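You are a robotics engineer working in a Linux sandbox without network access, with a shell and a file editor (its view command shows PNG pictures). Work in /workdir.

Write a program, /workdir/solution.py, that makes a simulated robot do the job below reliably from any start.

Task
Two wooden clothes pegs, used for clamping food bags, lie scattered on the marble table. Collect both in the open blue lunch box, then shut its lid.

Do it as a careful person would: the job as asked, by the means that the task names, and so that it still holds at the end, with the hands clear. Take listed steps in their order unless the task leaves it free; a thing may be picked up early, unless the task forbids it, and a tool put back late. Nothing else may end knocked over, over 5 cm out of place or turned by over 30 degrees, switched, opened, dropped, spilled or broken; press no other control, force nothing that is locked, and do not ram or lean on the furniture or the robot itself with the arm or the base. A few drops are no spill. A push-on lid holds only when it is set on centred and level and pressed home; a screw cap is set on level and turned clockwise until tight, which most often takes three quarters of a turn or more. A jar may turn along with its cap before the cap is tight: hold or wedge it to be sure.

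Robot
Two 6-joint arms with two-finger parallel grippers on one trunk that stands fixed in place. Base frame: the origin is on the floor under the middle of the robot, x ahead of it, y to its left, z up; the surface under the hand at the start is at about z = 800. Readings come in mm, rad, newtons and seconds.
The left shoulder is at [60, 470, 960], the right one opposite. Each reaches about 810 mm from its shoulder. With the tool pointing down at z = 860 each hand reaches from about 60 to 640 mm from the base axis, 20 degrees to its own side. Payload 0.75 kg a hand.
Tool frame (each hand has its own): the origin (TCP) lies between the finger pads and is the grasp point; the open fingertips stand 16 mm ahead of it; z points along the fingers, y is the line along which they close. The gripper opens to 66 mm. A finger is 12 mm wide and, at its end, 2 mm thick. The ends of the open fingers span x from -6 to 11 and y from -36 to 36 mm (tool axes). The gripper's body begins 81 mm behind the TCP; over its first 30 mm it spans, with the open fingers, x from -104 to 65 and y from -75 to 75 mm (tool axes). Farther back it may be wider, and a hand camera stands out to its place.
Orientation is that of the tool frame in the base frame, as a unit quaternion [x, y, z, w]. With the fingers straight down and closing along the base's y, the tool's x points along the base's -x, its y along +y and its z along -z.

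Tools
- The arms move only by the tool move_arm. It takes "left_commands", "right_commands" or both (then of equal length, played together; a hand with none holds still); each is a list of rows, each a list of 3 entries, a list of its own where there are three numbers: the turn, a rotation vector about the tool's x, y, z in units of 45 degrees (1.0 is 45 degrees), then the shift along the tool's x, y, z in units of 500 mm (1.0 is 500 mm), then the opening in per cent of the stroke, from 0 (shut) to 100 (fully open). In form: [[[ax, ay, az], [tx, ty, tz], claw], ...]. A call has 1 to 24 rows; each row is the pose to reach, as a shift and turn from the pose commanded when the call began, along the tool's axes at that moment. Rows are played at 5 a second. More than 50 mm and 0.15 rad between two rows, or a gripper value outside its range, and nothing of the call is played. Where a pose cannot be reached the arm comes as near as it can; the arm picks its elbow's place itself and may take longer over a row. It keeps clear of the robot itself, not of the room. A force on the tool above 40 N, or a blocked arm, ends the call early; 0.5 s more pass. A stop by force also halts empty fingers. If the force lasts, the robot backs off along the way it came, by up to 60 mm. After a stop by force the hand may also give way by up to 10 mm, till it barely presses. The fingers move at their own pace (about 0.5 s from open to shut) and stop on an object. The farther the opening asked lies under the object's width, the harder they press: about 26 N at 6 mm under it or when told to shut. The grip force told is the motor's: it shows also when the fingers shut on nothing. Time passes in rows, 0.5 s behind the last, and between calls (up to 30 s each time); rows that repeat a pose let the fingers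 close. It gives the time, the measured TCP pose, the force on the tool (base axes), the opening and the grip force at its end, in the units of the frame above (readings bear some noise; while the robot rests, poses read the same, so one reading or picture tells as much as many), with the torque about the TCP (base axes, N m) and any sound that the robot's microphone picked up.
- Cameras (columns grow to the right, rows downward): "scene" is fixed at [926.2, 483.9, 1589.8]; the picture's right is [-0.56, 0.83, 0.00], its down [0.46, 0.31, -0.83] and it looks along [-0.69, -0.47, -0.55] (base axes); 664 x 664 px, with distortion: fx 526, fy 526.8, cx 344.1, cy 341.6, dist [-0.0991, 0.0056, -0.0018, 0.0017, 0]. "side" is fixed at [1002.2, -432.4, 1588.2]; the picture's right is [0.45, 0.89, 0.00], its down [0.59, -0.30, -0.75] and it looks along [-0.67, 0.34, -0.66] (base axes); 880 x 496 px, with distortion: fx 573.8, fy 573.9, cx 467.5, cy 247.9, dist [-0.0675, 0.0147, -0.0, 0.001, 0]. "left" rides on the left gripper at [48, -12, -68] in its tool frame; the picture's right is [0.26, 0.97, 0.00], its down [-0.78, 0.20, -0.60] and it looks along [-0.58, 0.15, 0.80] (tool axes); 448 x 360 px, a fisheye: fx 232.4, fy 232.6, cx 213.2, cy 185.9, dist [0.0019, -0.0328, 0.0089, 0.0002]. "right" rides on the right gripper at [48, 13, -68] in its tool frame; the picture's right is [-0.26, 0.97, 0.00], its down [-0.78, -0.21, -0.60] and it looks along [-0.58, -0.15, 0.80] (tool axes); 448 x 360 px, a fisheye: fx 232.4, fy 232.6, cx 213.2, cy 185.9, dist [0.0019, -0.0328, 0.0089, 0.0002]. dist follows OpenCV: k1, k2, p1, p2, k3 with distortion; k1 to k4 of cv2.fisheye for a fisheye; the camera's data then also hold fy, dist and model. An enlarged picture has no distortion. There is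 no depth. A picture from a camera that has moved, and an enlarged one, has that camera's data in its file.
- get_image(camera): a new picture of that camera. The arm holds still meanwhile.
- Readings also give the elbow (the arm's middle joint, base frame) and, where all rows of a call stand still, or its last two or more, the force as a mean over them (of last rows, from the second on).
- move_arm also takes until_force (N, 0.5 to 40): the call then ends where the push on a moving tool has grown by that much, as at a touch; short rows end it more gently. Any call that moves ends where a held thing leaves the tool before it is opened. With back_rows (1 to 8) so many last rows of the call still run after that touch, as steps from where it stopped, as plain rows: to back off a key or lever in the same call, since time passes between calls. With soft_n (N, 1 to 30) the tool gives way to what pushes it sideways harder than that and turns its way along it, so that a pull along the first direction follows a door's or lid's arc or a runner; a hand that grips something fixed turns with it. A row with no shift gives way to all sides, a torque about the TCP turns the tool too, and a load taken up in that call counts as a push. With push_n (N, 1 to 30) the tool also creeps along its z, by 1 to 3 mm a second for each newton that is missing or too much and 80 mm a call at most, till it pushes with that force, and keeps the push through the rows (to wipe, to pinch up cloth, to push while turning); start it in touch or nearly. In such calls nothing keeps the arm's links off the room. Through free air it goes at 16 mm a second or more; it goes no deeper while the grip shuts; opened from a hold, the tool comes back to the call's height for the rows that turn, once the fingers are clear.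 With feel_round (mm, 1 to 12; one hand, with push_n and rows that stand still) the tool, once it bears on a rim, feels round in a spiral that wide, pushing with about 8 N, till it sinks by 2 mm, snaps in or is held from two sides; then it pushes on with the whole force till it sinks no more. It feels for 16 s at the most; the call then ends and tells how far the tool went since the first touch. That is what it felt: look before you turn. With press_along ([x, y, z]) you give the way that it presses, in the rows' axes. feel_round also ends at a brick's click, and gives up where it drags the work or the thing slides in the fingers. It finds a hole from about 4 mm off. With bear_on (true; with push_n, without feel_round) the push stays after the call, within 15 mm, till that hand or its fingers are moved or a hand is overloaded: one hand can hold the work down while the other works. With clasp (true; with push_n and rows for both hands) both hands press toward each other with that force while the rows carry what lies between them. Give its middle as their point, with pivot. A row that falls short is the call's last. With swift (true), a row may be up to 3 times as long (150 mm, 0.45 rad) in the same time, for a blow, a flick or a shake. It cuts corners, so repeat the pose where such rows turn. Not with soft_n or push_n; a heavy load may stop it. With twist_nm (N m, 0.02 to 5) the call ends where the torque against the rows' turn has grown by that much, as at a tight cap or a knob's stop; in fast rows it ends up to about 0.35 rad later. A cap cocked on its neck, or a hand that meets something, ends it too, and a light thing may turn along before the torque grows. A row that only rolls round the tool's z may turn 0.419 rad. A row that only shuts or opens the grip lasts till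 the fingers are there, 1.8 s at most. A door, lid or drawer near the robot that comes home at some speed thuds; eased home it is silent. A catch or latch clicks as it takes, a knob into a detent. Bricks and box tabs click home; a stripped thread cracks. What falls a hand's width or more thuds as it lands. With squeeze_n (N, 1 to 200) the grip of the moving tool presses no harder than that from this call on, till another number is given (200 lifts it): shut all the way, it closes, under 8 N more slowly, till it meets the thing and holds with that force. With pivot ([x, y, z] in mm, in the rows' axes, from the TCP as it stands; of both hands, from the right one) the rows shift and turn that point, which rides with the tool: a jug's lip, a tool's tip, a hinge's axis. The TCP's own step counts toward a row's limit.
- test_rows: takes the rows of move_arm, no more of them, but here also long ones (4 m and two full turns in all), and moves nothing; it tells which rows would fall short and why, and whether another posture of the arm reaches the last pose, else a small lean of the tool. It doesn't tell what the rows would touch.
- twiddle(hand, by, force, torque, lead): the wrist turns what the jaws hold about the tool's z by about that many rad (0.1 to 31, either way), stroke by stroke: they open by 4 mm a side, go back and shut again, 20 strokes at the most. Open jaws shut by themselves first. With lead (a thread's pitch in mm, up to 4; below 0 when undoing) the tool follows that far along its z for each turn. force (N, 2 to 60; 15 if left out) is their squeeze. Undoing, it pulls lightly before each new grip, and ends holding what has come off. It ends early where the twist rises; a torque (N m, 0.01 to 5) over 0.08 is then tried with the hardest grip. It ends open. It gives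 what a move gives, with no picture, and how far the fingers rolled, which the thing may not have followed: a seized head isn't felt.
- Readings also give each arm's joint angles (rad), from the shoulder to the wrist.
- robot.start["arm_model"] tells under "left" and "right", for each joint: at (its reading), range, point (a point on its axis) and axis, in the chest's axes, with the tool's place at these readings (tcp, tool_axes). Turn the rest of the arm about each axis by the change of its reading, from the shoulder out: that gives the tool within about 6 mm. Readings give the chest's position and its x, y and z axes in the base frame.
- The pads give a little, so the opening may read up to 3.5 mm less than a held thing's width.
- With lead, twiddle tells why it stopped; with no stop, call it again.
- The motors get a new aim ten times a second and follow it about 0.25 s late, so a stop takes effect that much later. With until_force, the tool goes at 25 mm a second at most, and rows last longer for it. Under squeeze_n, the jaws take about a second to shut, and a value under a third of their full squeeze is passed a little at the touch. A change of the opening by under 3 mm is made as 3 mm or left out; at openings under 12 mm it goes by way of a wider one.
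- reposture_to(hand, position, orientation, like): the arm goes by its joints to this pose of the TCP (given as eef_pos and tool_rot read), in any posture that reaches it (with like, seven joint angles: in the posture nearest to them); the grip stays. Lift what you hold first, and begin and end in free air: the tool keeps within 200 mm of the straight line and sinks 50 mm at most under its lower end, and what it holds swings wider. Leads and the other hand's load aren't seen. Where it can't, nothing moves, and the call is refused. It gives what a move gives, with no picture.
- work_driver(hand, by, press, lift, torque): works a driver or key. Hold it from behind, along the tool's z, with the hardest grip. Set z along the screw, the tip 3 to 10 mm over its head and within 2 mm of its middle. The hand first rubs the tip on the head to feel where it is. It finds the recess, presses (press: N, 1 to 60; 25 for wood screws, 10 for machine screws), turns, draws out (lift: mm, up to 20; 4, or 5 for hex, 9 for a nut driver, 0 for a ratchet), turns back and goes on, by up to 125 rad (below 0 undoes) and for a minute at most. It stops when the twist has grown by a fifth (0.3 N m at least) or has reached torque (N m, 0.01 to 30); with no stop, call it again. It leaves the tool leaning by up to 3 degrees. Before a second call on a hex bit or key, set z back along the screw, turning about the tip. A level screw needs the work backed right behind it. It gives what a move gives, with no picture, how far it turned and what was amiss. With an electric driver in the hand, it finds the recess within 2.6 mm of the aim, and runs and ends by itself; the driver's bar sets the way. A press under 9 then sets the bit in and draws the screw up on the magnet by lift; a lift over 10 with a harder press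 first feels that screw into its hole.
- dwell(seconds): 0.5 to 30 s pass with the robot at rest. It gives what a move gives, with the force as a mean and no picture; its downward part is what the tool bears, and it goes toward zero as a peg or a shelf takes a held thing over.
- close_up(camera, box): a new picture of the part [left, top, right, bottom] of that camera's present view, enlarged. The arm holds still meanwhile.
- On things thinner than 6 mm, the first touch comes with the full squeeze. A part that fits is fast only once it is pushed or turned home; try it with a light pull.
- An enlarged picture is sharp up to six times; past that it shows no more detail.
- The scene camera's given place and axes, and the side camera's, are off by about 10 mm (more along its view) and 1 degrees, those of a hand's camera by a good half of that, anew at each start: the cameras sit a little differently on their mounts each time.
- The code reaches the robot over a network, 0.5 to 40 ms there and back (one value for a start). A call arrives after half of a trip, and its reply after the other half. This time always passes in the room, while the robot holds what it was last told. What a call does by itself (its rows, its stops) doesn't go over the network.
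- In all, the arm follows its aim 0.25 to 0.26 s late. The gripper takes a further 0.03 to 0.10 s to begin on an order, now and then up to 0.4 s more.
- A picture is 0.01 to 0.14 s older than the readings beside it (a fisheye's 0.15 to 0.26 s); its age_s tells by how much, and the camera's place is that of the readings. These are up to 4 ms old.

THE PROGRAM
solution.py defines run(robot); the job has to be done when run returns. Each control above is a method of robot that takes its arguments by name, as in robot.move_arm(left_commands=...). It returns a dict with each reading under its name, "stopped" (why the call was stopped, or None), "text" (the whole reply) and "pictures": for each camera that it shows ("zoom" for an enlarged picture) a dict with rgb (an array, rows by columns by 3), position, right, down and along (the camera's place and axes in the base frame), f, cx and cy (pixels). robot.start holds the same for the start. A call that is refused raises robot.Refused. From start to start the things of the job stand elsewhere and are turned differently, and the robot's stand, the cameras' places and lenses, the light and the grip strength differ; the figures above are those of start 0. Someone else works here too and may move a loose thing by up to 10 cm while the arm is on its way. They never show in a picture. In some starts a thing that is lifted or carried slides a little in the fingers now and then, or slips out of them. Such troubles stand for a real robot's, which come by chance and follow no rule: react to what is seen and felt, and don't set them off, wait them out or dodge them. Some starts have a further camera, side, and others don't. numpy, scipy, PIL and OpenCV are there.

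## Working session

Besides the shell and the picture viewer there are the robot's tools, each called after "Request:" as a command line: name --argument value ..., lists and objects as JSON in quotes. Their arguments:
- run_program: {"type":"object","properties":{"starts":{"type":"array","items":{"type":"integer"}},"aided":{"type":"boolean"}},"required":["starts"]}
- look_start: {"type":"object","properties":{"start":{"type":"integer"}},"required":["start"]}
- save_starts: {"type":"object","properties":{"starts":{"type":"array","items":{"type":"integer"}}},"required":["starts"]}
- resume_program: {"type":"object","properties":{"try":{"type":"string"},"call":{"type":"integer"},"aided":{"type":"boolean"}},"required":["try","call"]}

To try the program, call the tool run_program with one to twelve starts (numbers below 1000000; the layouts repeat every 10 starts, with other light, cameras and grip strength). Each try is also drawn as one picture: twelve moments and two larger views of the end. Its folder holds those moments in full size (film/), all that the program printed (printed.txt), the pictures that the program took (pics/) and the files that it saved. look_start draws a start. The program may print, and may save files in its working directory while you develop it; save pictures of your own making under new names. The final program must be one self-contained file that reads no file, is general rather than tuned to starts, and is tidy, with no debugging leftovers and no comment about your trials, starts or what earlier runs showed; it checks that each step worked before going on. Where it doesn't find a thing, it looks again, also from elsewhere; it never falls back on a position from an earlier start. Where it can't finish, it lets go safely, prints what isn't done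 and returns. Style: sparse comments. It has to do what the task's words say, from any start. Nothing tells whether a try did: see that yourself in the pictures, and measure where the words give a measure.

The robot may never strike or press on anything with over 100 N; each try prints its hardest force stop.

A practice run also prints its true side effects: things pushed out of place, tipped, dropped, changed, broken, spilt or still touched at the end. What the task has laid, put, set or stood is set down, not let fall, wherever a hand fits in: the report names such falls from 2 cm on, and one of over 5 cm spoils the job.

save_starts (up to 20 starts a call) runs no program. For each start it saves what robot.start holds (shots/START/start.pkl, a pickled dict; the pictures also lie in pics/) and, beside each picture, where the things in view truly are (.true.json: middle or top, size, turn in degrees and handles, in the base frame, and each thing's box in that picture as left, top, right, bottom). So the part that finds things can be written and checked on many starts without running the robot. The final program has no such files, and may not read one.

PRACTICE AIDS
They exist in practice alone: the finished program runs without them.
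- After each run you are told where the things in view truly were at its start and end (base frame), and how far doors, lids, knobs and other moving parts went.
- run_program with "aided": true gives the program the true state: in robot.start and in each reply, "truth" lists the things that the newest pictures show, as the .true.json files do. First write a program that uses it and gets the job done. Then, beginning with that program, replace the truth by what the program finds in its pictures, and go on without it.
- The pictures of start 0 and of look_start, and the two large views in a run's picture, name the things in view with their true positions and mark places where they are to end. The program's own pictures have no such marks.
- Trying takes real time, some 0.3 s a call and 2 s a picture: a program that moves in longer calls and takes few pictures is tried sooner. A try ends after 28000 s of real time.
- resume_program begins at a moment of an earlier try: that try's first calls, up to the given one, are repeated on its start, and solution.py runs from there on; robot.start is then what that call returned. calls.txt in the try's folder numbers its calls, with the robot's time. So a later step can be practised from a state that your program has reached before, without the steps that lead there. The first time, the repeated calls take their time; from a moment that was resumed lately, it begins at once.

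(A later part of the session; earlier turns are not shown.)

View /workdir/v/a.png

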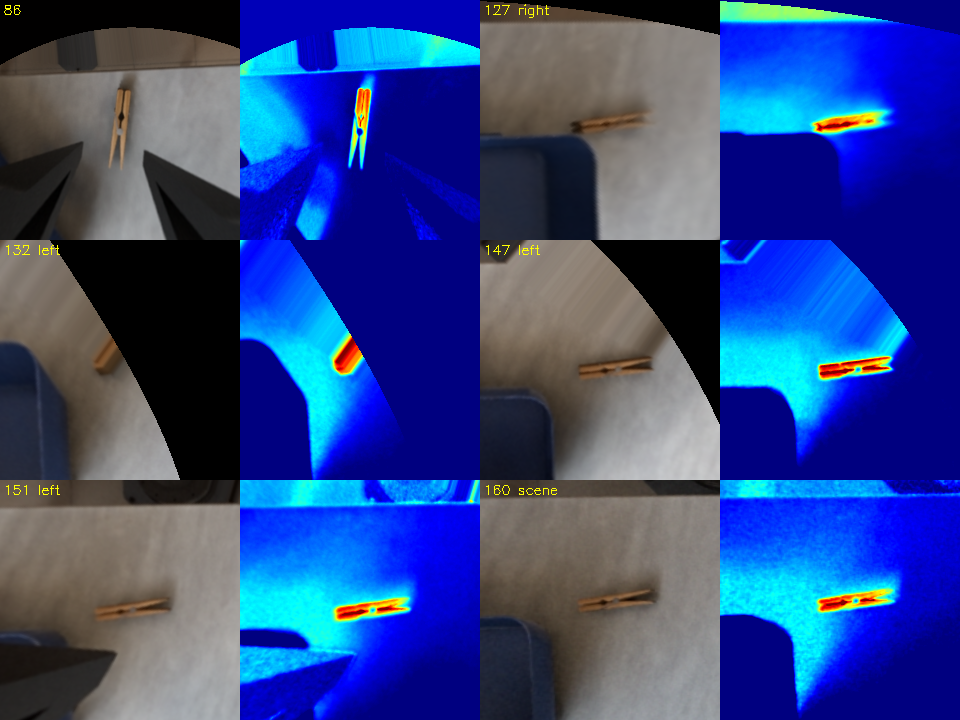

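```bash
cd /workdir && ls && cat build.sh && wc -l src/*.py && cat src/a_geom.py src/b_box.py
```

```text
__pycache__
base0.py
brief.py
build.sh
debug.py
dev.py
edit.py
exp.py
fitshape.py
grid.py
handerr.py
inj1.py
mont.py
pics
runs
shots
show.sh
solution.py
src
start0
summ.py
t_box.py
t_feat.py
t_hand.py
t_inbox.py
t_mc.py
t_peg.py
t_peg2.py
t_plan.py
t_top.py
tile.py
truth.pkl
v
#!/bin/bash
cd /workdir
if [ "$1" = final ]; then cat src/*.py > solution.py; else cat src/*.py debug.py > solution.py; fi
python -m py_compile solution.py && wc -l solution.py
  267 src/a_geom.py
  145 src/b_box.py
   86 src/c_peg.py
  244 src/d_arm.py
  222 src/e_plan.py
  362 src/f_job.py
 1326 total
"""Put two clothes pegs into the blue lunch box and shut its lid. Millimetres, radians, base frame."""
from dataclasses import dataclass, field, replace

import cv2
import numpy as np
from scipy.optimize import least_squares
from scipy.spatial import KDTree
from scipy.spatial.transform import Rotation

TABLE = 800.0
UP = np.array([0.0, 0.0, 1.0])
LEVEL = np.array([1.0, 1.0, 0.0])

PEG_LENGTH, PEG_WIDTH, PEG_HEIGHT, PEG_AREA = 72.0, 12.0, 10.0, 1000.0

BOX_HALF, BOX_INSIDE, BOX_CORNER, BOX_HEIGHT, BOX_FLOOR = (105.0, 69.0), (99.0, 62.0), 23.0, 43.0, 4.0
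HINGE = np.array([0.0, 71.3, 44.0])
LID_MIDDLE, LID_DEPTH, LID_OPEN = 72.0, 33.0, np.radians(105)


class Stuck(Exception):
    """A step can't be done."""


# ---------------------------------------------------------------- geometry

def rot(v):
    return Rotation.from_rotvec(v).as_matrix()


def rotvec(R):
    return Rotation.from_matrix(R).as_rotvec()


def unit(v):
    return v / (np.linalg.norm(v, axis=-1, keepdims=True) + 1e-12)


def heading(a):
    return np.stack([np.cos(a), np.sin(a), np.zeros_like(a)], -1)


def wrap(a, period=2 * np.pi):
    return (a + period / 2) % period - period / 2


def grid(*axes):
    return [g.ravel() for g in np.meshgrid(*axes, indexing="ij")]


def rounded_rect(x, y, half, r):
    """Signed distance to a rectangle with round corners."""
    a, b = np.abs(x) - half[0] + r, np.abs(y) - half[1] + r
    return np.hypot(np.maximum(a, 0), np.maximum(b, 0)) + np.minimum(np.maximum(a, b), 0) - r


def extruded(a, b):
    return np.hypot(np.maximum(a, 0), np.maximum(b, 0)) + np.minimum(np.maximum(a, b), 0)


def ring(a, b, r, z, shift=0.0):
    t = np.linspace(0, np.pi / 2, 5)
    q = np.stack([a - r + r * np.cos(t), b - r + r * np.sin(t)], 1)
    q = np.vstack([q * s for s in ([1, 1], [-1, 1], [-1, -1], [1, -1])])
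    return np.c_[q[:, 0], q[:, 1] + shift, np.full(len(q), z)]


BODY_SHAPE = np.vstack([ring(*BOX_HALF, BOX_CORNER, BOX_HEIGHT), ring(99, 61.5, 22, 2)])
LID_SHAPE = np.vstack([ring(105, 68.5, 23, 1.5, LID_MIDDLE), ring(104, 67.5, 23, 25.5, LID_MIDDLE),
                       ring(93.5, 57.5, 21, LID_DEPTH, LID_MIDDLE)])


@dataclass
class Box:
    """Box axes: along the hinge, toward the hinge, up. Lid axes: along the hinge, away from it, outward."""
    x: float
    y: float
    yaw: float
    lid: float = LID_OPEN

    @property
    def centre(self):
        return np.array([self.x, self.y, TABLE])

    @property
    def axes(self):
        c, s = np.cos(self.yaw), np.sin(self.yaw)
        return np.array([[c, s, 0], [-s, c, 0], [0, 0, 1]])

    @property
    def lid_axes(self):
        c, s = np.cos(self.lid), np.sin(self.lid)
        return np.array([[1, 0, 0], [0, -c, s], [0, s, c]]) @ self.axes

    def at(self, local):
        return self.centre + np.asarray(local, float) @ self.axes

    def on_lid(self, local):
        return self.at(HINGE) + np.asarray(local, float) @ self.lid_axes

    def local(self, points):
        return (points - self.centre) @ self.axes.T

    def lid_local(self, points):
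        return (points - self.at(HINGE)) @ self.lid_axes.T

    def body_gap(self, points):
        q = self.local(points)
        wall = np.abs(rounded_rect(q[..., 0], q[..., 1], BOX_HALF, BOX_CORNER) + 2) - 5
        return extruded(wall, q[..., 2] - BOX_HEIGHT)

    def lid_gap(self, points):
        q = self.lid_local(points)
        outline = rounded_rect(q[..., 0], q[..., 1] - LID_MIDDLE - 1, (105, 71), BOX_CORNER)
        return extruded(outline, np.abs(q[..., 2] - LID_DEPTH / 2) - LID_DEPTH / 2)

    def covers(self, point):
        return rounded_rect(*self.local(point)[:2], BOX_HALF, BOX_CORNER) < 0

    def shift_from(self, other):
        corners = [[a * BOX_HALF[0], b * BOX_HALF[1], 0] for a in (-1, 1) for b in (-1, 1)]
        return np.linalg.norm(self.at(corners) - other.at(corners), axis=1).max()


NOWHERE = Box(5e3, 0, 0)


# ---------------------------------------------------------------- cameras

@dataclass
class View:
    """A picture. Its camera's true place is the given one, shifted and turned about the pivot by the error."""
    camera: str
    picture: dict
    pivot: np.ndarray
    error: np.ndarray = field(default_factory=lambda: np.zeros(6))
    robot_parts: tuple = ()

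    def __post_init__(self):
        self.rgb = self.picture["rgb"]
        self.on_hand = self.camera in ("left", "right")
        self.given_axes = np.array([self.picture[k] for k in ("right", "down", "along")], float)
        self.focal = np.array([self.picture["f"], self.picture.get("fy", self.picture["f"])])
        self.middle = np.array([self.picture["cx"], self.picture["cy"]])
        self.fisheye = self.picture.get("model") == "fisheye"
        self.dist = np.array(self.picture.get("dist", np.zeros(5)), float)

    def pose(self, error=None):
        error = self.error if error is None else error
        turn = rot(error[3:])
        return self.pivot + error[:3] + turn @ (self.picture["position"] - self.pivot), self.given_axes @ turn.T

    def fisheye_gain(self, t):
        k = self.dist
        return 1 + k[0] * t ** 2 + k[1] * t ** 4 + k[2] * t ** 6 + k[3] * t ** 8

    def project(self, points):
        """Pixels of the points; those out of the lens's field land far outside the picture."""
        eye, axes = self.pose()
        x, y, z = np.moveaxis((np.asarray(points, float) - eye) @ axes.T, -1, 0)
        r = np.hypot(x, y) + 1e-9
        t = np.arctan2(r, z)
        if self.fisheye:
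            s = t * self.fisheye_gain(t) / r
            x, y, seen = x * s, y * s, t < 1.08
        else:
            k, seen = self.dist, t < (1.0 if self.dist.any() else 1.3)
            x, y = x / np.maximum(z, 1), y / np.maximum(z, 1)
            r2 = x * x + y * y
            s = 1 + k[0] * r2 + k[1] * r2 ** 2 + k[4] * r2 ** 3
            x, y = (x * s + 2 * k[2] * x * y + k[3] * (r2 + 2 * x * x),
                    y * s + k[2] * (r2 + 2 * y * y) + 2 * k[3] * x * y)
        return np.where(seen[..., None], np.stack([x, y], -1) * self.focal + self.middle, -1e3)

    def inside(self, pixels, margin=0):
        size = np.array(self.rgb.shape[1::-1])
        return ((pixels >= margin) & (pixels <= size - 1 - margin)).all(-1)

    def rays(self, pixels):
        """Unit rays in the camera's own axes."""
        q = (np.asarray(pixels, float).reshape(-1, 2) - self.middle) / self.focal
        if self.fisheye:
            t = r = np.linalg.norm(q, axis=1) + 1e-9
            for _ in range(8):
                t = r / self.fisheye_gain(np.minimum(t, 1.3))
            return np.c_[q * (np.sin(t) / r)[:, None], np.cos(t)]
        if len(q):
            q = cv2.undistortPoints(q[:, None], np.eye(3), self.dist)[:, 0]
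        return unit(np.c_[q, np.ones(len(q))])

    def robot_mask(self):
        mask = np.zeros(self.rgb.shape[:2], np.uint8)
        as_given = replace(self, error=np.zeros(6)) if self.on_hand else self
        for corners in self.robot_parts:
            pixels = as_given.project(corners)
            pixels = pixels[pixels[:, 0] > -999]
            if len(pixels) > 2:
                cv2.fillConvexPoly(mask, cv2.convexHull(pixels.astype(np.int32)), 1)
        return cv2.distanceTransform(1 - mask, cv2.DIST_L2, 3) < (0.05 if self.on_hand else 0.02) * self.focal[0]

    def on_plane(self, pixels, z):
        eye, axes = self.pose()
        d = self.rays(pixels) @ axes
        return eye + d * ((z - eye[2]) / np.minimum(d[:, 2:], -1e-3))


def sample(image, pixels):
    pixels = pixels.astype(np.float32)
    return cv2.remap(image, pixels[..., 0], pixels[..., 1], cv2.INTER_LINEAR, borderMode=cv2.BORDER_REPLICATE)


def disc(radius):
    size = 2 * int(round(radius)) + 1
    return cv2.getStructuringElement(cv2.MORPH_ELLIPSE, (size, size))


def grown(mask, radius):
    return cv2.dilate(mask.astype(np.uint8), disc(radius)) > 0


def table_tint(view):
    """The marble's colour, which tells the picture's colour cast."""
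    x, y = grid(np.arange(330, 700, 12), np.arange(-520, 520, 12))
    pixels = view.project(np.c_[x, y, np.full(len(x), TABLE)])
    pixels = pixels[view.inside(pixels)].astype(int)
    colours = view.rgb[pixels[:, 1], pixels[:, 0]].astype(float)
    high, low = colours.max(1, initial=0), colours.min(1, initial=255)
    colours = colours[(high > 90) & (high < 250) & (low > 0.68 * high)]
    if len(colours) < 30:
        return np.ones(3)
    return np.median(colours / colours.mean(1, keepdims=True), 0)


def balanced(view, blur=0.7):
    return cv2.GaussianBlur((view.rgb / table_tint(view)).astype(np.float32), (0, 0), blur)


# ---------------------------------------------------------------- the hand's shape (tool axes)

TIP = 16.0
STROKE = 66.0
CAMERA = np.array([48.0, 0.0, -68.0])


def finger_points(width, depths):
    """The corners and mid-sides of both fingers at these depths behind their tips."""
    side, depth, across, outward = grid([-1, 1], depths, [-1, 0, 1], [0, 1])
    x = 2 + across * np.minimum(6 + 0.37 * depth, 28)
    y = side * (width / 2 + outward * np.minimum(2 + 0.45 * depth, 24))
    return np.c_[x, y, TIP - depth]


def block(xs, ys, zs):
    spans = [np.linspace(a, b, int(np.ceil((b - a) / 26)) + 1) for a, b in (xs, ys, zs)]
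    points = np.stack(grid(*spans), 1)
    on_face = (points == [xs[0], ys[0], zs[0]]) | (points == [xs[1], ys[1], zs[1]])
    return points[on_face.sum(1) >= 2]


HAND_BODY = np.vstack([block((-28, 28), (-75, 75), (-100, -75)), block((-110, -36), (-23, 23), (-135, -84)),
                       block((36, 65), (-25, 25), (-90, -62)), block((-36, 36), (-32, 32), (-225, -115))])


def hand_points(width):
    return np.vstack([finger_points(width, [0, 12, 25, 40, 56, 75]), HAND_BODY])



# ---------------------------------------------------------------- finding the box

class Outline:
    """The blue region of a view and rays through its border. Where the border is dark or vague it may hide more box."""

    def __init__(self, view):
        self.view = view
        image = balanced(view)
        r, g, b = np.moveaxis(image, -1, 0)
        self.hidden = view.robot_mask()
        blue = ((b - r) / (b + r + 12) > 0.17) & ((b - g) / (b + g + 12) > 0.09) & ~(self.hidden & (b < 65))
        blue = cv2.morphologyEx(blue.astype(np.uint8), cv2.MORPH_OPEN, disc(1))
        self.mask = self.box_patches(blue)
        self.clear = (image.max(2) > 95) & ~grown(blue, 2) & ((b - r) / (b + r + 12) < 0.08) & ~self.hidden
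        self.points, self.firm = self.border(image)
        self.rays = view.rays(self.points)
        on_box = view.on_plane(np.argwhere(self.mask)[::50, ::-1], TABLE + BOX_HEIGHT)
        self.distance = np.median(np.linalg.norm(on_box - view.pose()[0], axis=1)) if len(on_box) else np.inf

    def box_patches(self, blue):
        count, labels, stats, centres = cv2.connectedComponentsWithStats(blue)
        places = self.view.on_plane(centres, TABLE + 60)
        areas = stats[:, cv2.CC_STAT_AREA] * (np.arange(count) > 0)
        areas = areas * ((np.abs(places[:, 0] - 480) < 520) & (np.abs(places[:, 1]) < 900))
        near = np.linalg.norm(places - places[areas.argmax()], axis=1) < 300
        return np.isin(labels, np.flatnonzero(near & (areas > max(150, 0.04 * areas.max()))))

    def border(self, image):
        contours, _ = cv2.findContours(self.mask.astype(np.uint8), cv2.RETR_EXTERNAL, cv2.CHAIN_APPROX_NONE)
        if not contours:
            return np.zeros((0, 2)), np.zeros(0, bool)
        points = np.vstack(contours)[:, 0].astype(float)
        points = points[::max(1, len(points) // 220)]
        soft = cv2.GaussianBlur(self.mask.astype(np.float32), (0, 0), 2.5)
        outward = -unit(np.stack([sample(g, points[None])[0] for g in np.gradient(soft)[::-1]], 1))
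        steps = np.arange(-6, 6.1, 0.5)
        lines = sample(image, points[:, None] + steps[:, None] * outward[:, None])
        inner, outer = lines[:, 2:6].mean(1), lines[:, -5:-1].mean(1)
        contrast = outer - inner
        share = np.einsum("nsk,nk->ns", lines - inner[:, None], contrast) / (np.sum(contrast ** 2, 1)[:, None] + 1)
        offset = steps[-5] + 0.25 - 0.5 * np.clip(share[:, 5:-4], 0, 1).sum(1)
        chroma = lines[..., 2] - lines[..., 0]
        firm = (chroma[:, 2:6].mean(1) - chroma[:, -5:-1].mean(1) > 10) & (np.linalg.norm(contrast, axis=1) > 28)
        firm &= outer[:, 2] - outer[:, 0] < 0.13 * (outer[:, 2] + outer[:, 0])
        firm &= (outer.mean(1) > 85) & self.view.inside(points, 7) & (self.view.rays(points)[:, 2] > 0.5)
        firm &= ~self.hidden[points[:, 1].astype(int), points[:, 0].astype(int)]
        return points + np.where(firm, offset, 0)[:, None] * outward, firm


def silhouette_angle(box, eye, rays):
    """Angle by which each ray passes outside the box and its lid; below 0 where it hits them."""
    angles = []
    for shape, place, local in ((BODY_SHAPE, box.at, box.local), (LID_SHAPE, box.on_lid, box.lid_local)):
        corners = place(shape) - eye
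        axis = unit(place(np.clip(local(eye), shape.min(0), shape.max(0))) - eye)
        side = unit(np.cross(axis, [0.6, 0.8, 0.01]))
        flat = corners @ np.array([side, np.cross(axis, side)]).T / np.maximum(corners @ axis, 1e-3)[:, None]
        hull = corners[cv2.convexHull((flat * 1e3).astype(np.float32), returnPoints=False)[:, 0]]
        angles.append((rays @ unit(np.cross(np.roll(hull, -1, 0), hull)).T).max(1))
    return np.minimum(*angles)


def outline_misfit(box, outline, error):
    """In units of what picture and model are good for."""
    eye, axes = outline.view.pose(error)
    grain = np.hypot(0.8 / outline.view.focal[0], 1.2 / outline.distance)
    misfit = silhouette_angle(box, eye, outline.rays @ axes) / grain
    return np.where(outline.firm, misfit, np.maximum(misfit, 0))


def overlap(box, outlines):
    """Mean share of agreement between the model's silhouette and the blue regions."""
    shares = []
    for outline in outlines:
        height, width = outline.mask.shape
        u, v = grid(np.arange(2, width, 5), np.arange(2, height, 5))
        known = outline.mask[v, u] | outline.clear[v, u]
        u, v = u[known], v[known]
        eye, axes = outline.view.pose()
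        hit = silhouette_angle(box, eye, outline.view.rays(np.c_[u, v]) @ axes) < 0
        shares.append(np.sum(hit & outline.mask[v, u]) / max(1, np.sum(hit | outline.mask[v, u])))
    return float(np.mean(shares))


def fit_box(box, outlines, priors, lid_spread=0.02, softness=(12, 4, 1.2), steps=25, box_spread=200.0):
    """Fit box, lid and the cameras' errors together. priors: each camera's expected error and its spread."""
    cameras = sorted({o.view.camera for o in outlines})
    mean = np.concatenate([[box.x, box.y, box.yaw, box.lid]] + [priors[c][0] for c in cameras])
    spread = np.concatenate([[box_spread, box_spread, box_spread / 100, lid_spread]] + [priors[c][1] for c in cameras])
    scale = np.minimum(spread, [10, 10, 0.05, 0.05] + [10, 10, 10, 0.03, 0.03, 0.03] * len(cameras))
    slots = [slice(4 + 6 * cameras.index(o.view.camera), 10 + 6 * cameras.index(o.view.camera)) for o in outlines]

    def misfit(z, k, soft):
        x = mean + z * scale
        m = outline_misfit(Box(*x[:4]), outlines[k], x[slots[k]])
        return 0.4 * np.sign(m) * soft * np.sqrt(np.log1p((m / soft) ** 2))

    def residuals(z, soft):
        return np.concatenate([misfit(z, k, soft) for k in range(len(outlines))] + [z * scale / spread])

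    def jacobian(z, soft):
        blocks = []
        for k in range(len(outlines)):
            base = misfit(z, k, soft)
            block = np.zeros((len(base), len(z)))
            for j in [0, 1, 2, 3, *range(slots[k].start, slots[k].stop)]:
                block[:, j] = (misfit(z + 0.01 * np.eye(len(z))[j], k, soft) - base) / 0.01
            blocks.append(block)
        return np.vstack(blocks + [np.diag(scale / spread)])

    z = np.zeros(len(mean))
    for soft in softness:
        result = least_squares(residuals, z, jacobian, args=(soft,), max_nfev=steps, ftol=1e-3)
        z = result.x
    x = mean + z * scale
    errors = {o.view.camera: x[s] for o, s in zip(outlines, slots)}
    return Box(*x[:4]), errors, result.cost


def search_box(outlines, priors, lids=(LID_OPEN,), lid_spread=0.02):
    """Fit from many turns of the box and keep the fit that covers the blue best."""
    guide = max(outlines, key=lambda o: (not o.view.on_hand, o.firm.sum()))
    v, u = np.nonzero(guide.mask)
    tried = []
    for lid in lids:
        for yaw in np.arange(0, 2 * np.pi, np.pi / 8):
            middle = Box(0, 0, yaw, lid)
            middle = (middle.at(BODY_SHAPE).mean(0) + middle.on_lid(LID_SHAPE).mean(0)) / 2
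            x, y, _ = guide.view.on_plane([u.mean(), v.mean()], middle[2])[0] - middle
            box, errors, cost = fit_box(Box(x, y, yaw, lid), outlines, priors, lid_spread, (15,), 6)
            tried.append((cost, box))
    results = []
    for _, start in sorted(tried, key=lambda t: t[0])[:4]:
        box, errors, _ = fit_box(start, outlines, priors, lid_spread)
        results.append((judged(box, outlines, errors), box, errors))
    _, box, errors = max(results, key=lambda r: r[0])
    return box, errors


def judged(box, outlines, errors):
    for outline in outlines:
        outline.view.error = errors[outline.view.camera]
    return overlap(box, outlines)
```

```bash
cd /workdir && cat src/c_peg.py src/d_arm.py
```

```text
# ---------------------------------------------------------------- finding pegs

@dataclass
class Peg:
    """One sighting. likeness runs from 0 to 1; whole: all of it is in sight and as long as a peg."""
    position: np.ndarray
    yaw: float
    length: float
    likeness: float
    whole: bool

    def matches(self, other, reach):
        return np.linalg.norm(self.position - other.position) < reach and abs(wrap(self.yaw - other.yaw, np.pi)) < 0.2


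def top_view(view, image, window, cell, z):
    """The picture laid on the plane at height z, and where it shows that plane. Rows run along x."""
    x, y = np.meshgrid(np.arange(*window[0], cell), np.arange(*window[1], cell), indexing="ij")
    pixels = view.project(np.stack([x, y, np.full_like(x, z)], -1))
    hidden = sample(view.robot_mask().astype(np.float32), pixels) > 0.5
    return sample(image, pixels), view.inside(pixels, 2), hidden


def bell(value, middle, spread):
    return float(np.exp(-0.5 * ((value - middle) / spread) ** 2))


def find_pegs(view, window=((170.0, 800.0), (-760.0, 760.0)), cell=1.5):
    """Wood-coloured bars of a peg's size that lie by themselves, the likeliest first."""
    image, seen, hidden = top_view(view, balanced(view, 0.5), window, cell, TABLE + 0.7 * PEG_HEIGHT)
    r, g, b = np.moveaxis(image, -1, 0)
    warmth = np.maximum(cv2.GaussianBlur((r - b) / (r + b + 25), (0, 0), 1 / cell), 0) * seen
    # shadows on the marble are warm too, but broad
    excess = cv2.morphologyEx(warmth, cv2.MORPH_TOPHAT, disc(19 / cell))
    unseen = ~seen | (hidden | (b > 1.4 * r)) & (r < 110)
    pegs = []
    for level in (0.09, 0.15):
        warm = ((excess > level) & (r - b > 9) & (r > g)).astype(np.uint8)
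        count, labels, stats, _ = cv2.connectedComponentsWithStats(cv2.morphologyEx(warm, cv2.MORPH_CLOSE, disc(3.5 / cell)))
        for k, (left, top, width, height, area) in enumerate(stats):
            if k and area * cell ** 2 > 150 and max(width, height) * cell < 150:
                pad = int(26 / cell)
                crop = np.s_[max(top - pad, 0):top + height + pad, max(left - pad, 0):left + width + pad]
                corner = np.array([window[0][0], window[1][0]]) + cell * np.array([crop[0].start, crop[1].start])
                layers = (labels[crop] == k, image[crop], warmth[crop], excess[crop], unseen[crop])
                pegs.append((level, judge_patch(view, corner, cell, *layers)))
    kept = []
    for level, peg in sorted(pegs, key=lambda found: -found[1].likeness):
        if level > 0.1:
            peg.likeness *= 0.95
        if peg.likeness > 0.05 and all(np.linalg.norm(peg.position - other.position) > 18 for other in kept):
            kept.append(peg)
    return kept


def judge_patch(view, corner, cell, patch, image, warmth, excess, unseen):
    peak = np.percentile(excess[patch], 85)
    core = patch & (excess > 0.35 * peak)
    points = corner + cell * np.argwhere(core)
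    axes = np.linalg.eigh(np.cov(points.T))[1][:, ::-1]
    low, high = np.percentile(points @ axes, [0.5, 99.5], axis=0)
    position = np.r_[axes @ (low + high) / 2, TABLE + PEG_HEIGHT / 2]
    sight_line = position - view.pose()[0]
    length, breadth = high - low + cell - 0.6 * PEG_HEIGHT * np.abs(sight_line[:2] @ axes / sight_line[2])
    away = cv2.distanceTransform((~patch).astype(np.uint8), cv2.DIST_L2, 3) * cell
    clutter = np.mean(warmth[(away > 5) & (away < 22)] > 0.6 * np.percentile(warmth[patch], 85))
    cut = np.mean(unseen[(away > 0) & (away < 7)]) > 0.04
    red, green, blue = image[core].mean(0)
    fit = bell(length, PEG_LENGTH, 9 + np.linalg.norm(sight_line) / 70 if view.on_hand else 10)
    whole = fit > 0.2 and (not cut or length > PEG_LENGTH - 5)
    likeness = max(fit, 0.3 * (25 < length < PEG_LENGTH)) * bell(max(breadth, 18), 18, 7) * bell(clutter, 0, 0.22)
    likeness *= bell(max((green - blue) / (red - blue), 0.66), 0.66, 0.09) * min(1, peak / 0.17) * min(1, breadth / 8)
    likeness *= 1 if not cut else 0.85 if whole else 0.5
    return Peg(position, np.arctan2(axes[1, 0], axes[0, 0]), length, likeness, whole)


def wood_in_box(view, box, cell=2.0):
    """The wood-coloured cells of the box's floor, in the box's axes."""
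    window = ((box.x - 120, box.x + 120), (box.y - 120, box.y + 120))
    image, seen, hidden = top_view(view, balanced(view, 0.5), window, cell, TABLE + BOX_FLOOR + 0.7 * PEG_HEIGHT)
    r, _, b = np.moveaxis(image, -1, 0)
    cells = np.argwhere(((r - b) / (r + b + 25) > 0.05) & seen & ~hidden) * cell + [box.x - 120, box.y - 120]
    cells = box.local(np.c_[cells, np.full(len(cells), TABLE)])[:, :2]
    cells = cells[rounded_rect(*cells.T, BOX_INSIDE, BOX_CORNER) < 0]
    return cells, min(round(len(cells) * cell ** 2 / PEG_AREA), 2)

# ---------------------------------------------------------------- arms

UPPER_ARM, FOREARM, WRIST = 305.9, 300.0, 199.7
SAFE_REACH = 590.0
FINGERS_DOWN = np.diag([-1.0, 1.0, -1.0])
CUBE = np.stack(grid([-1, 1], [-1, 1], [-1, 1]), 1)


def tool_axes(yaw, tilt=0.0, toward=0.0):
    """Fingers down and turned by yaw, then tilted so that they point toward that heading."""
    yaw, tilt, toward = np.broadcast_arrays(*(np.asarray(a, float) for a in (yaw, tilt, toward)))
    return rot(heading(toward - np.pi / 2) * tilt[..., None]) @ rot(UP * yaw[..., None]) @ FINGERS_DOWN


def between(R0, R1, shares):
    return R0 @ rot(np.outer(shares, rotvec(R0.T @ R1)))


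class Slipped(Exception):
    """The peg has left the fingers."""


class Arm:
    """One arm. Poses are the readings, corrected by the error that its camera shows (all but the height).

    Postures are: waist, upper arm and forearm from the vertical, forearm roll, wrist bend, tool roll.
    """

    def __init__(self, robot, side, sounds):
        self.robot, self.side, self.sounds = robot, side, sounds
        self.sign = 1 if side == "left" else -1
        self.shoulder = np.array([60.0, 470.0 * self.sign, 960.0])
        self.error = np.zeros(6)
        self.calibrated = False
        self.held = None
        self.read(robot.start)
        self.aim = self.reading
        self.claw = min(100.0, 100 * self.width / STROKE)

    def read(self, reply):
        self.reading = (np.array(reply[f"{self.side}_eef_pos"], float),
                        Rotation.from_quat(reply[f"{self.side}_tool_rot"]).as_matrix())
        self.width = reply[f"{self.side}_width"]
        self.force = np.array(reply[f"{self.side}_force"], float)
        self.sounds += [line for line in reply["text"].splitlines() if line.startswith("heard")]

    def to_read(self, position, R):
        return position - self.error[:3] * LEVEL, rot(self.error[3:]).T @ R

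    def to_true(self, position, R):
        return position + self.error[:3] * LEVEL, rot(self.error[3:]) @ R

    @property
    def position(self):
        return self.to_true(*self.reading)[0]

    @property
    def R(self):
        return self.to_true(*self.reading)[1]

    @property
    def give(self):
        """About how many mm the hand yields to a newton from below."""
        return (self.distance(self.position) / 480) ** 2

    def posture(self, position, R):
        """Postures for these poses, and how many mm each has to spare; below 0 where it can't be taken."""
        position, R = self.to_read(position, R)
        d = position - WRIST * R[..., 2] - self.shoulder
        radius, span = np.hypot(d[..., 0], d[..., 1]), np.linalg.norm(d, axis=-1)
        waist, lean = np.arctan2(d[..., 1], d[..., 0]), np.arctan2(radius, d[..., 2])
        upper = lean - np.arccos(np.clip((UPPER_ARM ** 2 + span ** 2 - FOREARM ** 2) / (2 * UPPER_ARM * span), -1, 1))
        fore = lean + np.arccos(np.clip((FOREARM ** 2 + span ** 2 - UPPER_ARM ** 2) / (2 * FOREARM * span), -1, 1))
        M = np.swapaxes(rot(UP * waist[..., None]) @ rot(np.multiply.outer(fore, [0, 1, 0])), -1, -2) @ R
        twist, bend = np.arctan2(M[..., 1, 2], M[..., 0, 2]), np.arccos(np.clip(M[..., 2, 2], -1, 1))
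        roll = np.arctan2(M[..., 2, 1], -M[..., 2, 0])
        angles = np.min([bend - 0.3, 2.12 - bend, 2.0 - np.abs(twist), 2.9 - np.abs(roll), 1.33 - upper], axis=0)
        spare = np.min([SAFE_REACH - span, radius - 130, 200 * angles], axis=0)
        return np.stack([waist, upper, fore, twist, bend, roll], -1), spare

    def links(self, q):
        """Elbow and wrist."""
        out = heading(q[..., 0])
        elbow = self.shoulder + UPPER_ARM * (np.sin(q[..., 1:2]) * out + np.cos(q[..., 1:2]) * UP)
        return elbow, elbow + FOREARM * (np.sin(q[..., 2:3]) * out + np.cos(q[..., 2:3]) * UP)

    def pose_at(self, q):
        R = Rotation.from_euler("ZY", q[..., [0, 2]]).as_matrix() @ Rotation.from_euler("ZYZ", q[..., 3:]).as_matrix()
        return self.to_true(self.links(q)[1] + WRIST * R[..., 2], R)

    def within_reach(self, position, R):
        """The position, drawn in toward the shoulder as far as the arm's length demands."""
        d = position - WRIST * R[:, 2] - self.shoulder
        radius = np.hypot(d[0], d[1])
        allowed = np.sqrt(max((SAFE_REACH - 15) ** 2 - d[2] ** 2, 150 ** 2))
        return position - max(0, radius - allowed) * d * LEVEL / radius

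    def parts(self, own_camera):
        """Convex point sets that cover what the arm may hide from a camera."""
        position, R = self.reading if own_camera else (self.position, self.R)
        parts = np.split(position + finger_points(self.width, np.arange(0, 90, 5)) @ R.T, 2)
        if self.held is not None:
            ends = self.held.mean(0) + 1.5 * (self.held[[0, -1]] - self.held.mean(0))
            parts.append(position + (ends[:, None] + 16 * CUBE).reshape(-1, 3) @ R.T)
        if not own_camera:
            elbow, wrist = self.links(self.posture(position, R)[0])
            parts += [position + HAND_BODY @ R.T]
            parts += [(np.linspace(a, b, 8)[:, None] + 24 * CUBE).reshape(-1, 3)
                      for a, b in ((self.shoulder, elbow), (elbow, wrist))]
        return parts

    def gap(self, box, position, R, width, floor=TABLE - 1e3, held=None):
        """Least distance of hand, forearm and held peg from box and lid, and of the hand from a floor."""
        shape = hand_points(width) if held is None else np.vstack([hand_points(width), held])
        points = position[..., None, :] + shape @ np.swapaxes(R, -1, -2)
        gaps = np.minimum(np.minimum(box.lid_gap(points), box.body_gap(points)), points[..., 2] - floor).min(-1)
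        elbow, wrist = self.links(self.posture(position, R)[0])
        forearm = wrist[..., None, :] + np.linspace(0, 1, 8)[:, None] * (elbow - wrist)[..., None, :]
        return np.minimum(gaps, box.lid_gap(forearm).min(-1) - 32)

    def play(self, positions, axes, **options):
        """Command these poses (as read), one a row. Tells why it stopped, if it did."""
        for first in range(0, len(positions), 24):
            p0, R0 = self.aim
            path, turns = positions[first:first + 24], axes[first:first + 24]
            rows = [[(rotvec(R0.T @ R) / (np.pi / 4)).tolist(), (R0.T @ (p - p0) / 500).tolist(), float(self.claw)]
                    for p, R in zip(path, turns)]
            reply = self.robot.move_arm(**{f"{self.side}_commands": rows}, **options)
            self.read(reply)
            self.aim = path[-1], turns[-1]
            if reply["stopped"] and "row's line" in reply["text"]:
                line = unit(path[-1] - (path[-2] if len(path) > 1 else p0))
                self.aim = path[-1] + line * (line @ (self.reading[0] - path[-1])), turns[-1]
            elif reply["stopped"] or "short" in reply["text"] or np.linalg.norm(path[-1] - self.reading[0]) > 70:
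                self.aim = self.reading
            if self.held is not None and self.width < 4:
                self.held = None
                raise Slipped
            if reply["stopped"]:
                return reply["stopped"]
        return None

    def follow(self, positions, axes, speed, **options):
        """Run through closely spaced poses (as read), starting and ending gently."""
        positions, axes = np.vstack([self.aim[0], positions]), np.concatenate([[self.aim[1]], axes])
        turns = np.linalg.norm(rotvec(np.swapaxes(axes[:-1], 1, 2) @ axes[1:]), axis=1)
        steps = np.maximum(np.linalg.norm(np.diff(positions, axis=0), axis=1) / (speed / 5), turns / 0.13)
        done = np.r_[0, np.cumsum(steps + 1e-6)]
        marks = np.cumsum([0.4] + [1] * int(np.ceil(done[-1] - 0.8)) + [0.4])
        index = np.interp(marks / marks[-1] * done[-1], done, np.arange(len(done)))
        low = np.minimum(index.astype(int), len(done) - 2)
        share = index - low
        path = positions[low] + share[:, None] * (positions[low + 1] - positions[low])
        return self.play(path, [between(axes[i], axes[i + 1], [s])[0] for i, s in zip(low, share)], **options)

    def move_to(self, position, R, speed=120.0):
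        position, R = self.to_read(position, R)
        return self.follow([position], [R], speed)

    def close_in(self, position, R, speed=70.0, **options):
        """Move by what is missing to that pose, so that the soft joints' lag drops out."""
        turn = rot(self.error[3:])
        goal = turn.T @ R @ self.R.T @ turn @ self.aim[1]
        return self.follow([self.aim[0] + position - self.position], [goal], speed, **options)

    def settle(self, position, R, tolerance=3.0):
        for _ in range(3):
            if np.linalg.norm(position - self.position) < tolerance or self.close_in(position, R):
                break

    def touch_down(self, plan):
        """Sink till something bears the hand. Tells how far over the plan's pose that is."""
        for force in (11, 15, 20):
            self.close_in(plan.above(-12 - 18 * self.give), plan.R, 22.0, until_force=force)
            if self.position[2] - plan.position[2] < 5 + 16 * abs(plan.R[2, 1]):
                break
        return self.position[2] - plan.position[2]

    def bear_down(self, depth):
        return self.follow([self.aim[0] - depth * UP], [self.aim[1]], 20.0)

    def wait(self):
        self.read(self.robot.dwell(seconds=0.5))

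    def grip(self, width):
        if abs(100 * width / STROKE - self.claw) > 1:
            self.claw = 100 * width / STROKE
            self.play([self.aim[0]] * 4, [self.aim[1]] * 4)

    def route(self, box, position, R, width, low):
        """Postures that lead to the pose clear of the box. low: keep near the table and over it where that works."""
        here, turn = self.position, self.R
        first, last = self.posture(here, turn)[0], self.posture(position, R)[0]

        def lifted(p, axes, z):
            return self.posture(self.within_reach(np.r_[p[:2], max(p[2], z)], axes), axes)[0]

        options = [[first, last]]
        for z in TABLE + np.array([100, 160, 245, 290]):
            start, end = lifted(here, turn, z), lifted(position, R, z)
            options += [[first, start, last], [first, end, last], [first, start, end, last]]
            for share, dx, dy in zip(*grid([0.3, 0.7], [-120, -50, 0], [-110, 0, 110])):
                middle, axes = self.pose_at(start + share * (end - start))
                options.append([first, lifted(middle + [dx, dy, 0], axes, z), last])
        ends = self.gap(box, np.array([here, position]), np.array([turn, R]), width, TABLE + 35, self.held)
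        best = None
        for stops in options:
            q = np.vstack([np.linspace(a, b, 14)[1:] for a, b in zip(stops, stops[1:])])
            path, axes = self.pose_at(q)
            done = np.cumsum(np.linalg.norm(np.diff(np.vstack([here, path]), axis=0), axis=1))
            cost = done[-1] + 30 * len(stops) + 20 * max(0, -8 - self.posture(path, axes)[1][2:].min())
            if low:
                cost += 2 * path[:, 2].max() + 8 * max(0, min(here[0], position[0]) - path[:, 0].min())
            if best is not None and cost >= best[0]:
                continue
            gaps = self.gap(box, path, axes, width, TABLE + 35, self.held)
            wanted = np.minimum(42, np.minimum(ends[0] + 0.25 * done, ends[1] + 0.25 * (done[-1] - done)))
            lack = max(0, np.max(wanted - gaps) - 3)
            if best is None or cost + 80 * lack < best[0]:
                best = cost + 80 * lack, stops, lack
        if best[2] > 30:
            raise Stuck("no clear way for the arm")
        return best[1]

    def travel(self, box, position, R, low=False):
        for speed in (150.0 if low else 200.0, 80.0, 50.0):
            stops = self.route(box, position, R, self.width, low)
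            legs = [np.linspace(a, b, 20)[1:] for a, b in zip(stops, stops[1:]) if np.abs(b - a).max() > 0.01]
            if not any(self.follow(*self.to_read(*self.pose_at(leg)), speed) for leg in legs):
                return
            self.move_to(self.within_reach(self.position + 50 * UP, self.R), self.R, 60.0)
        raise Stuck(f"the {self.side} arm was stopped on its way")

    def rest_pose(self):
        out = self.sign * 0.3
        return self.shoulder + 250 * heading(out) + 150 * UP, tool_axes(out)

    def bearing(self, point):
        return np.arctan2(*(point - self.shoulder)[1::-1])

    def distance(self, point):
        return np.linalg.norm((point - self.shoulder)[:2])
```

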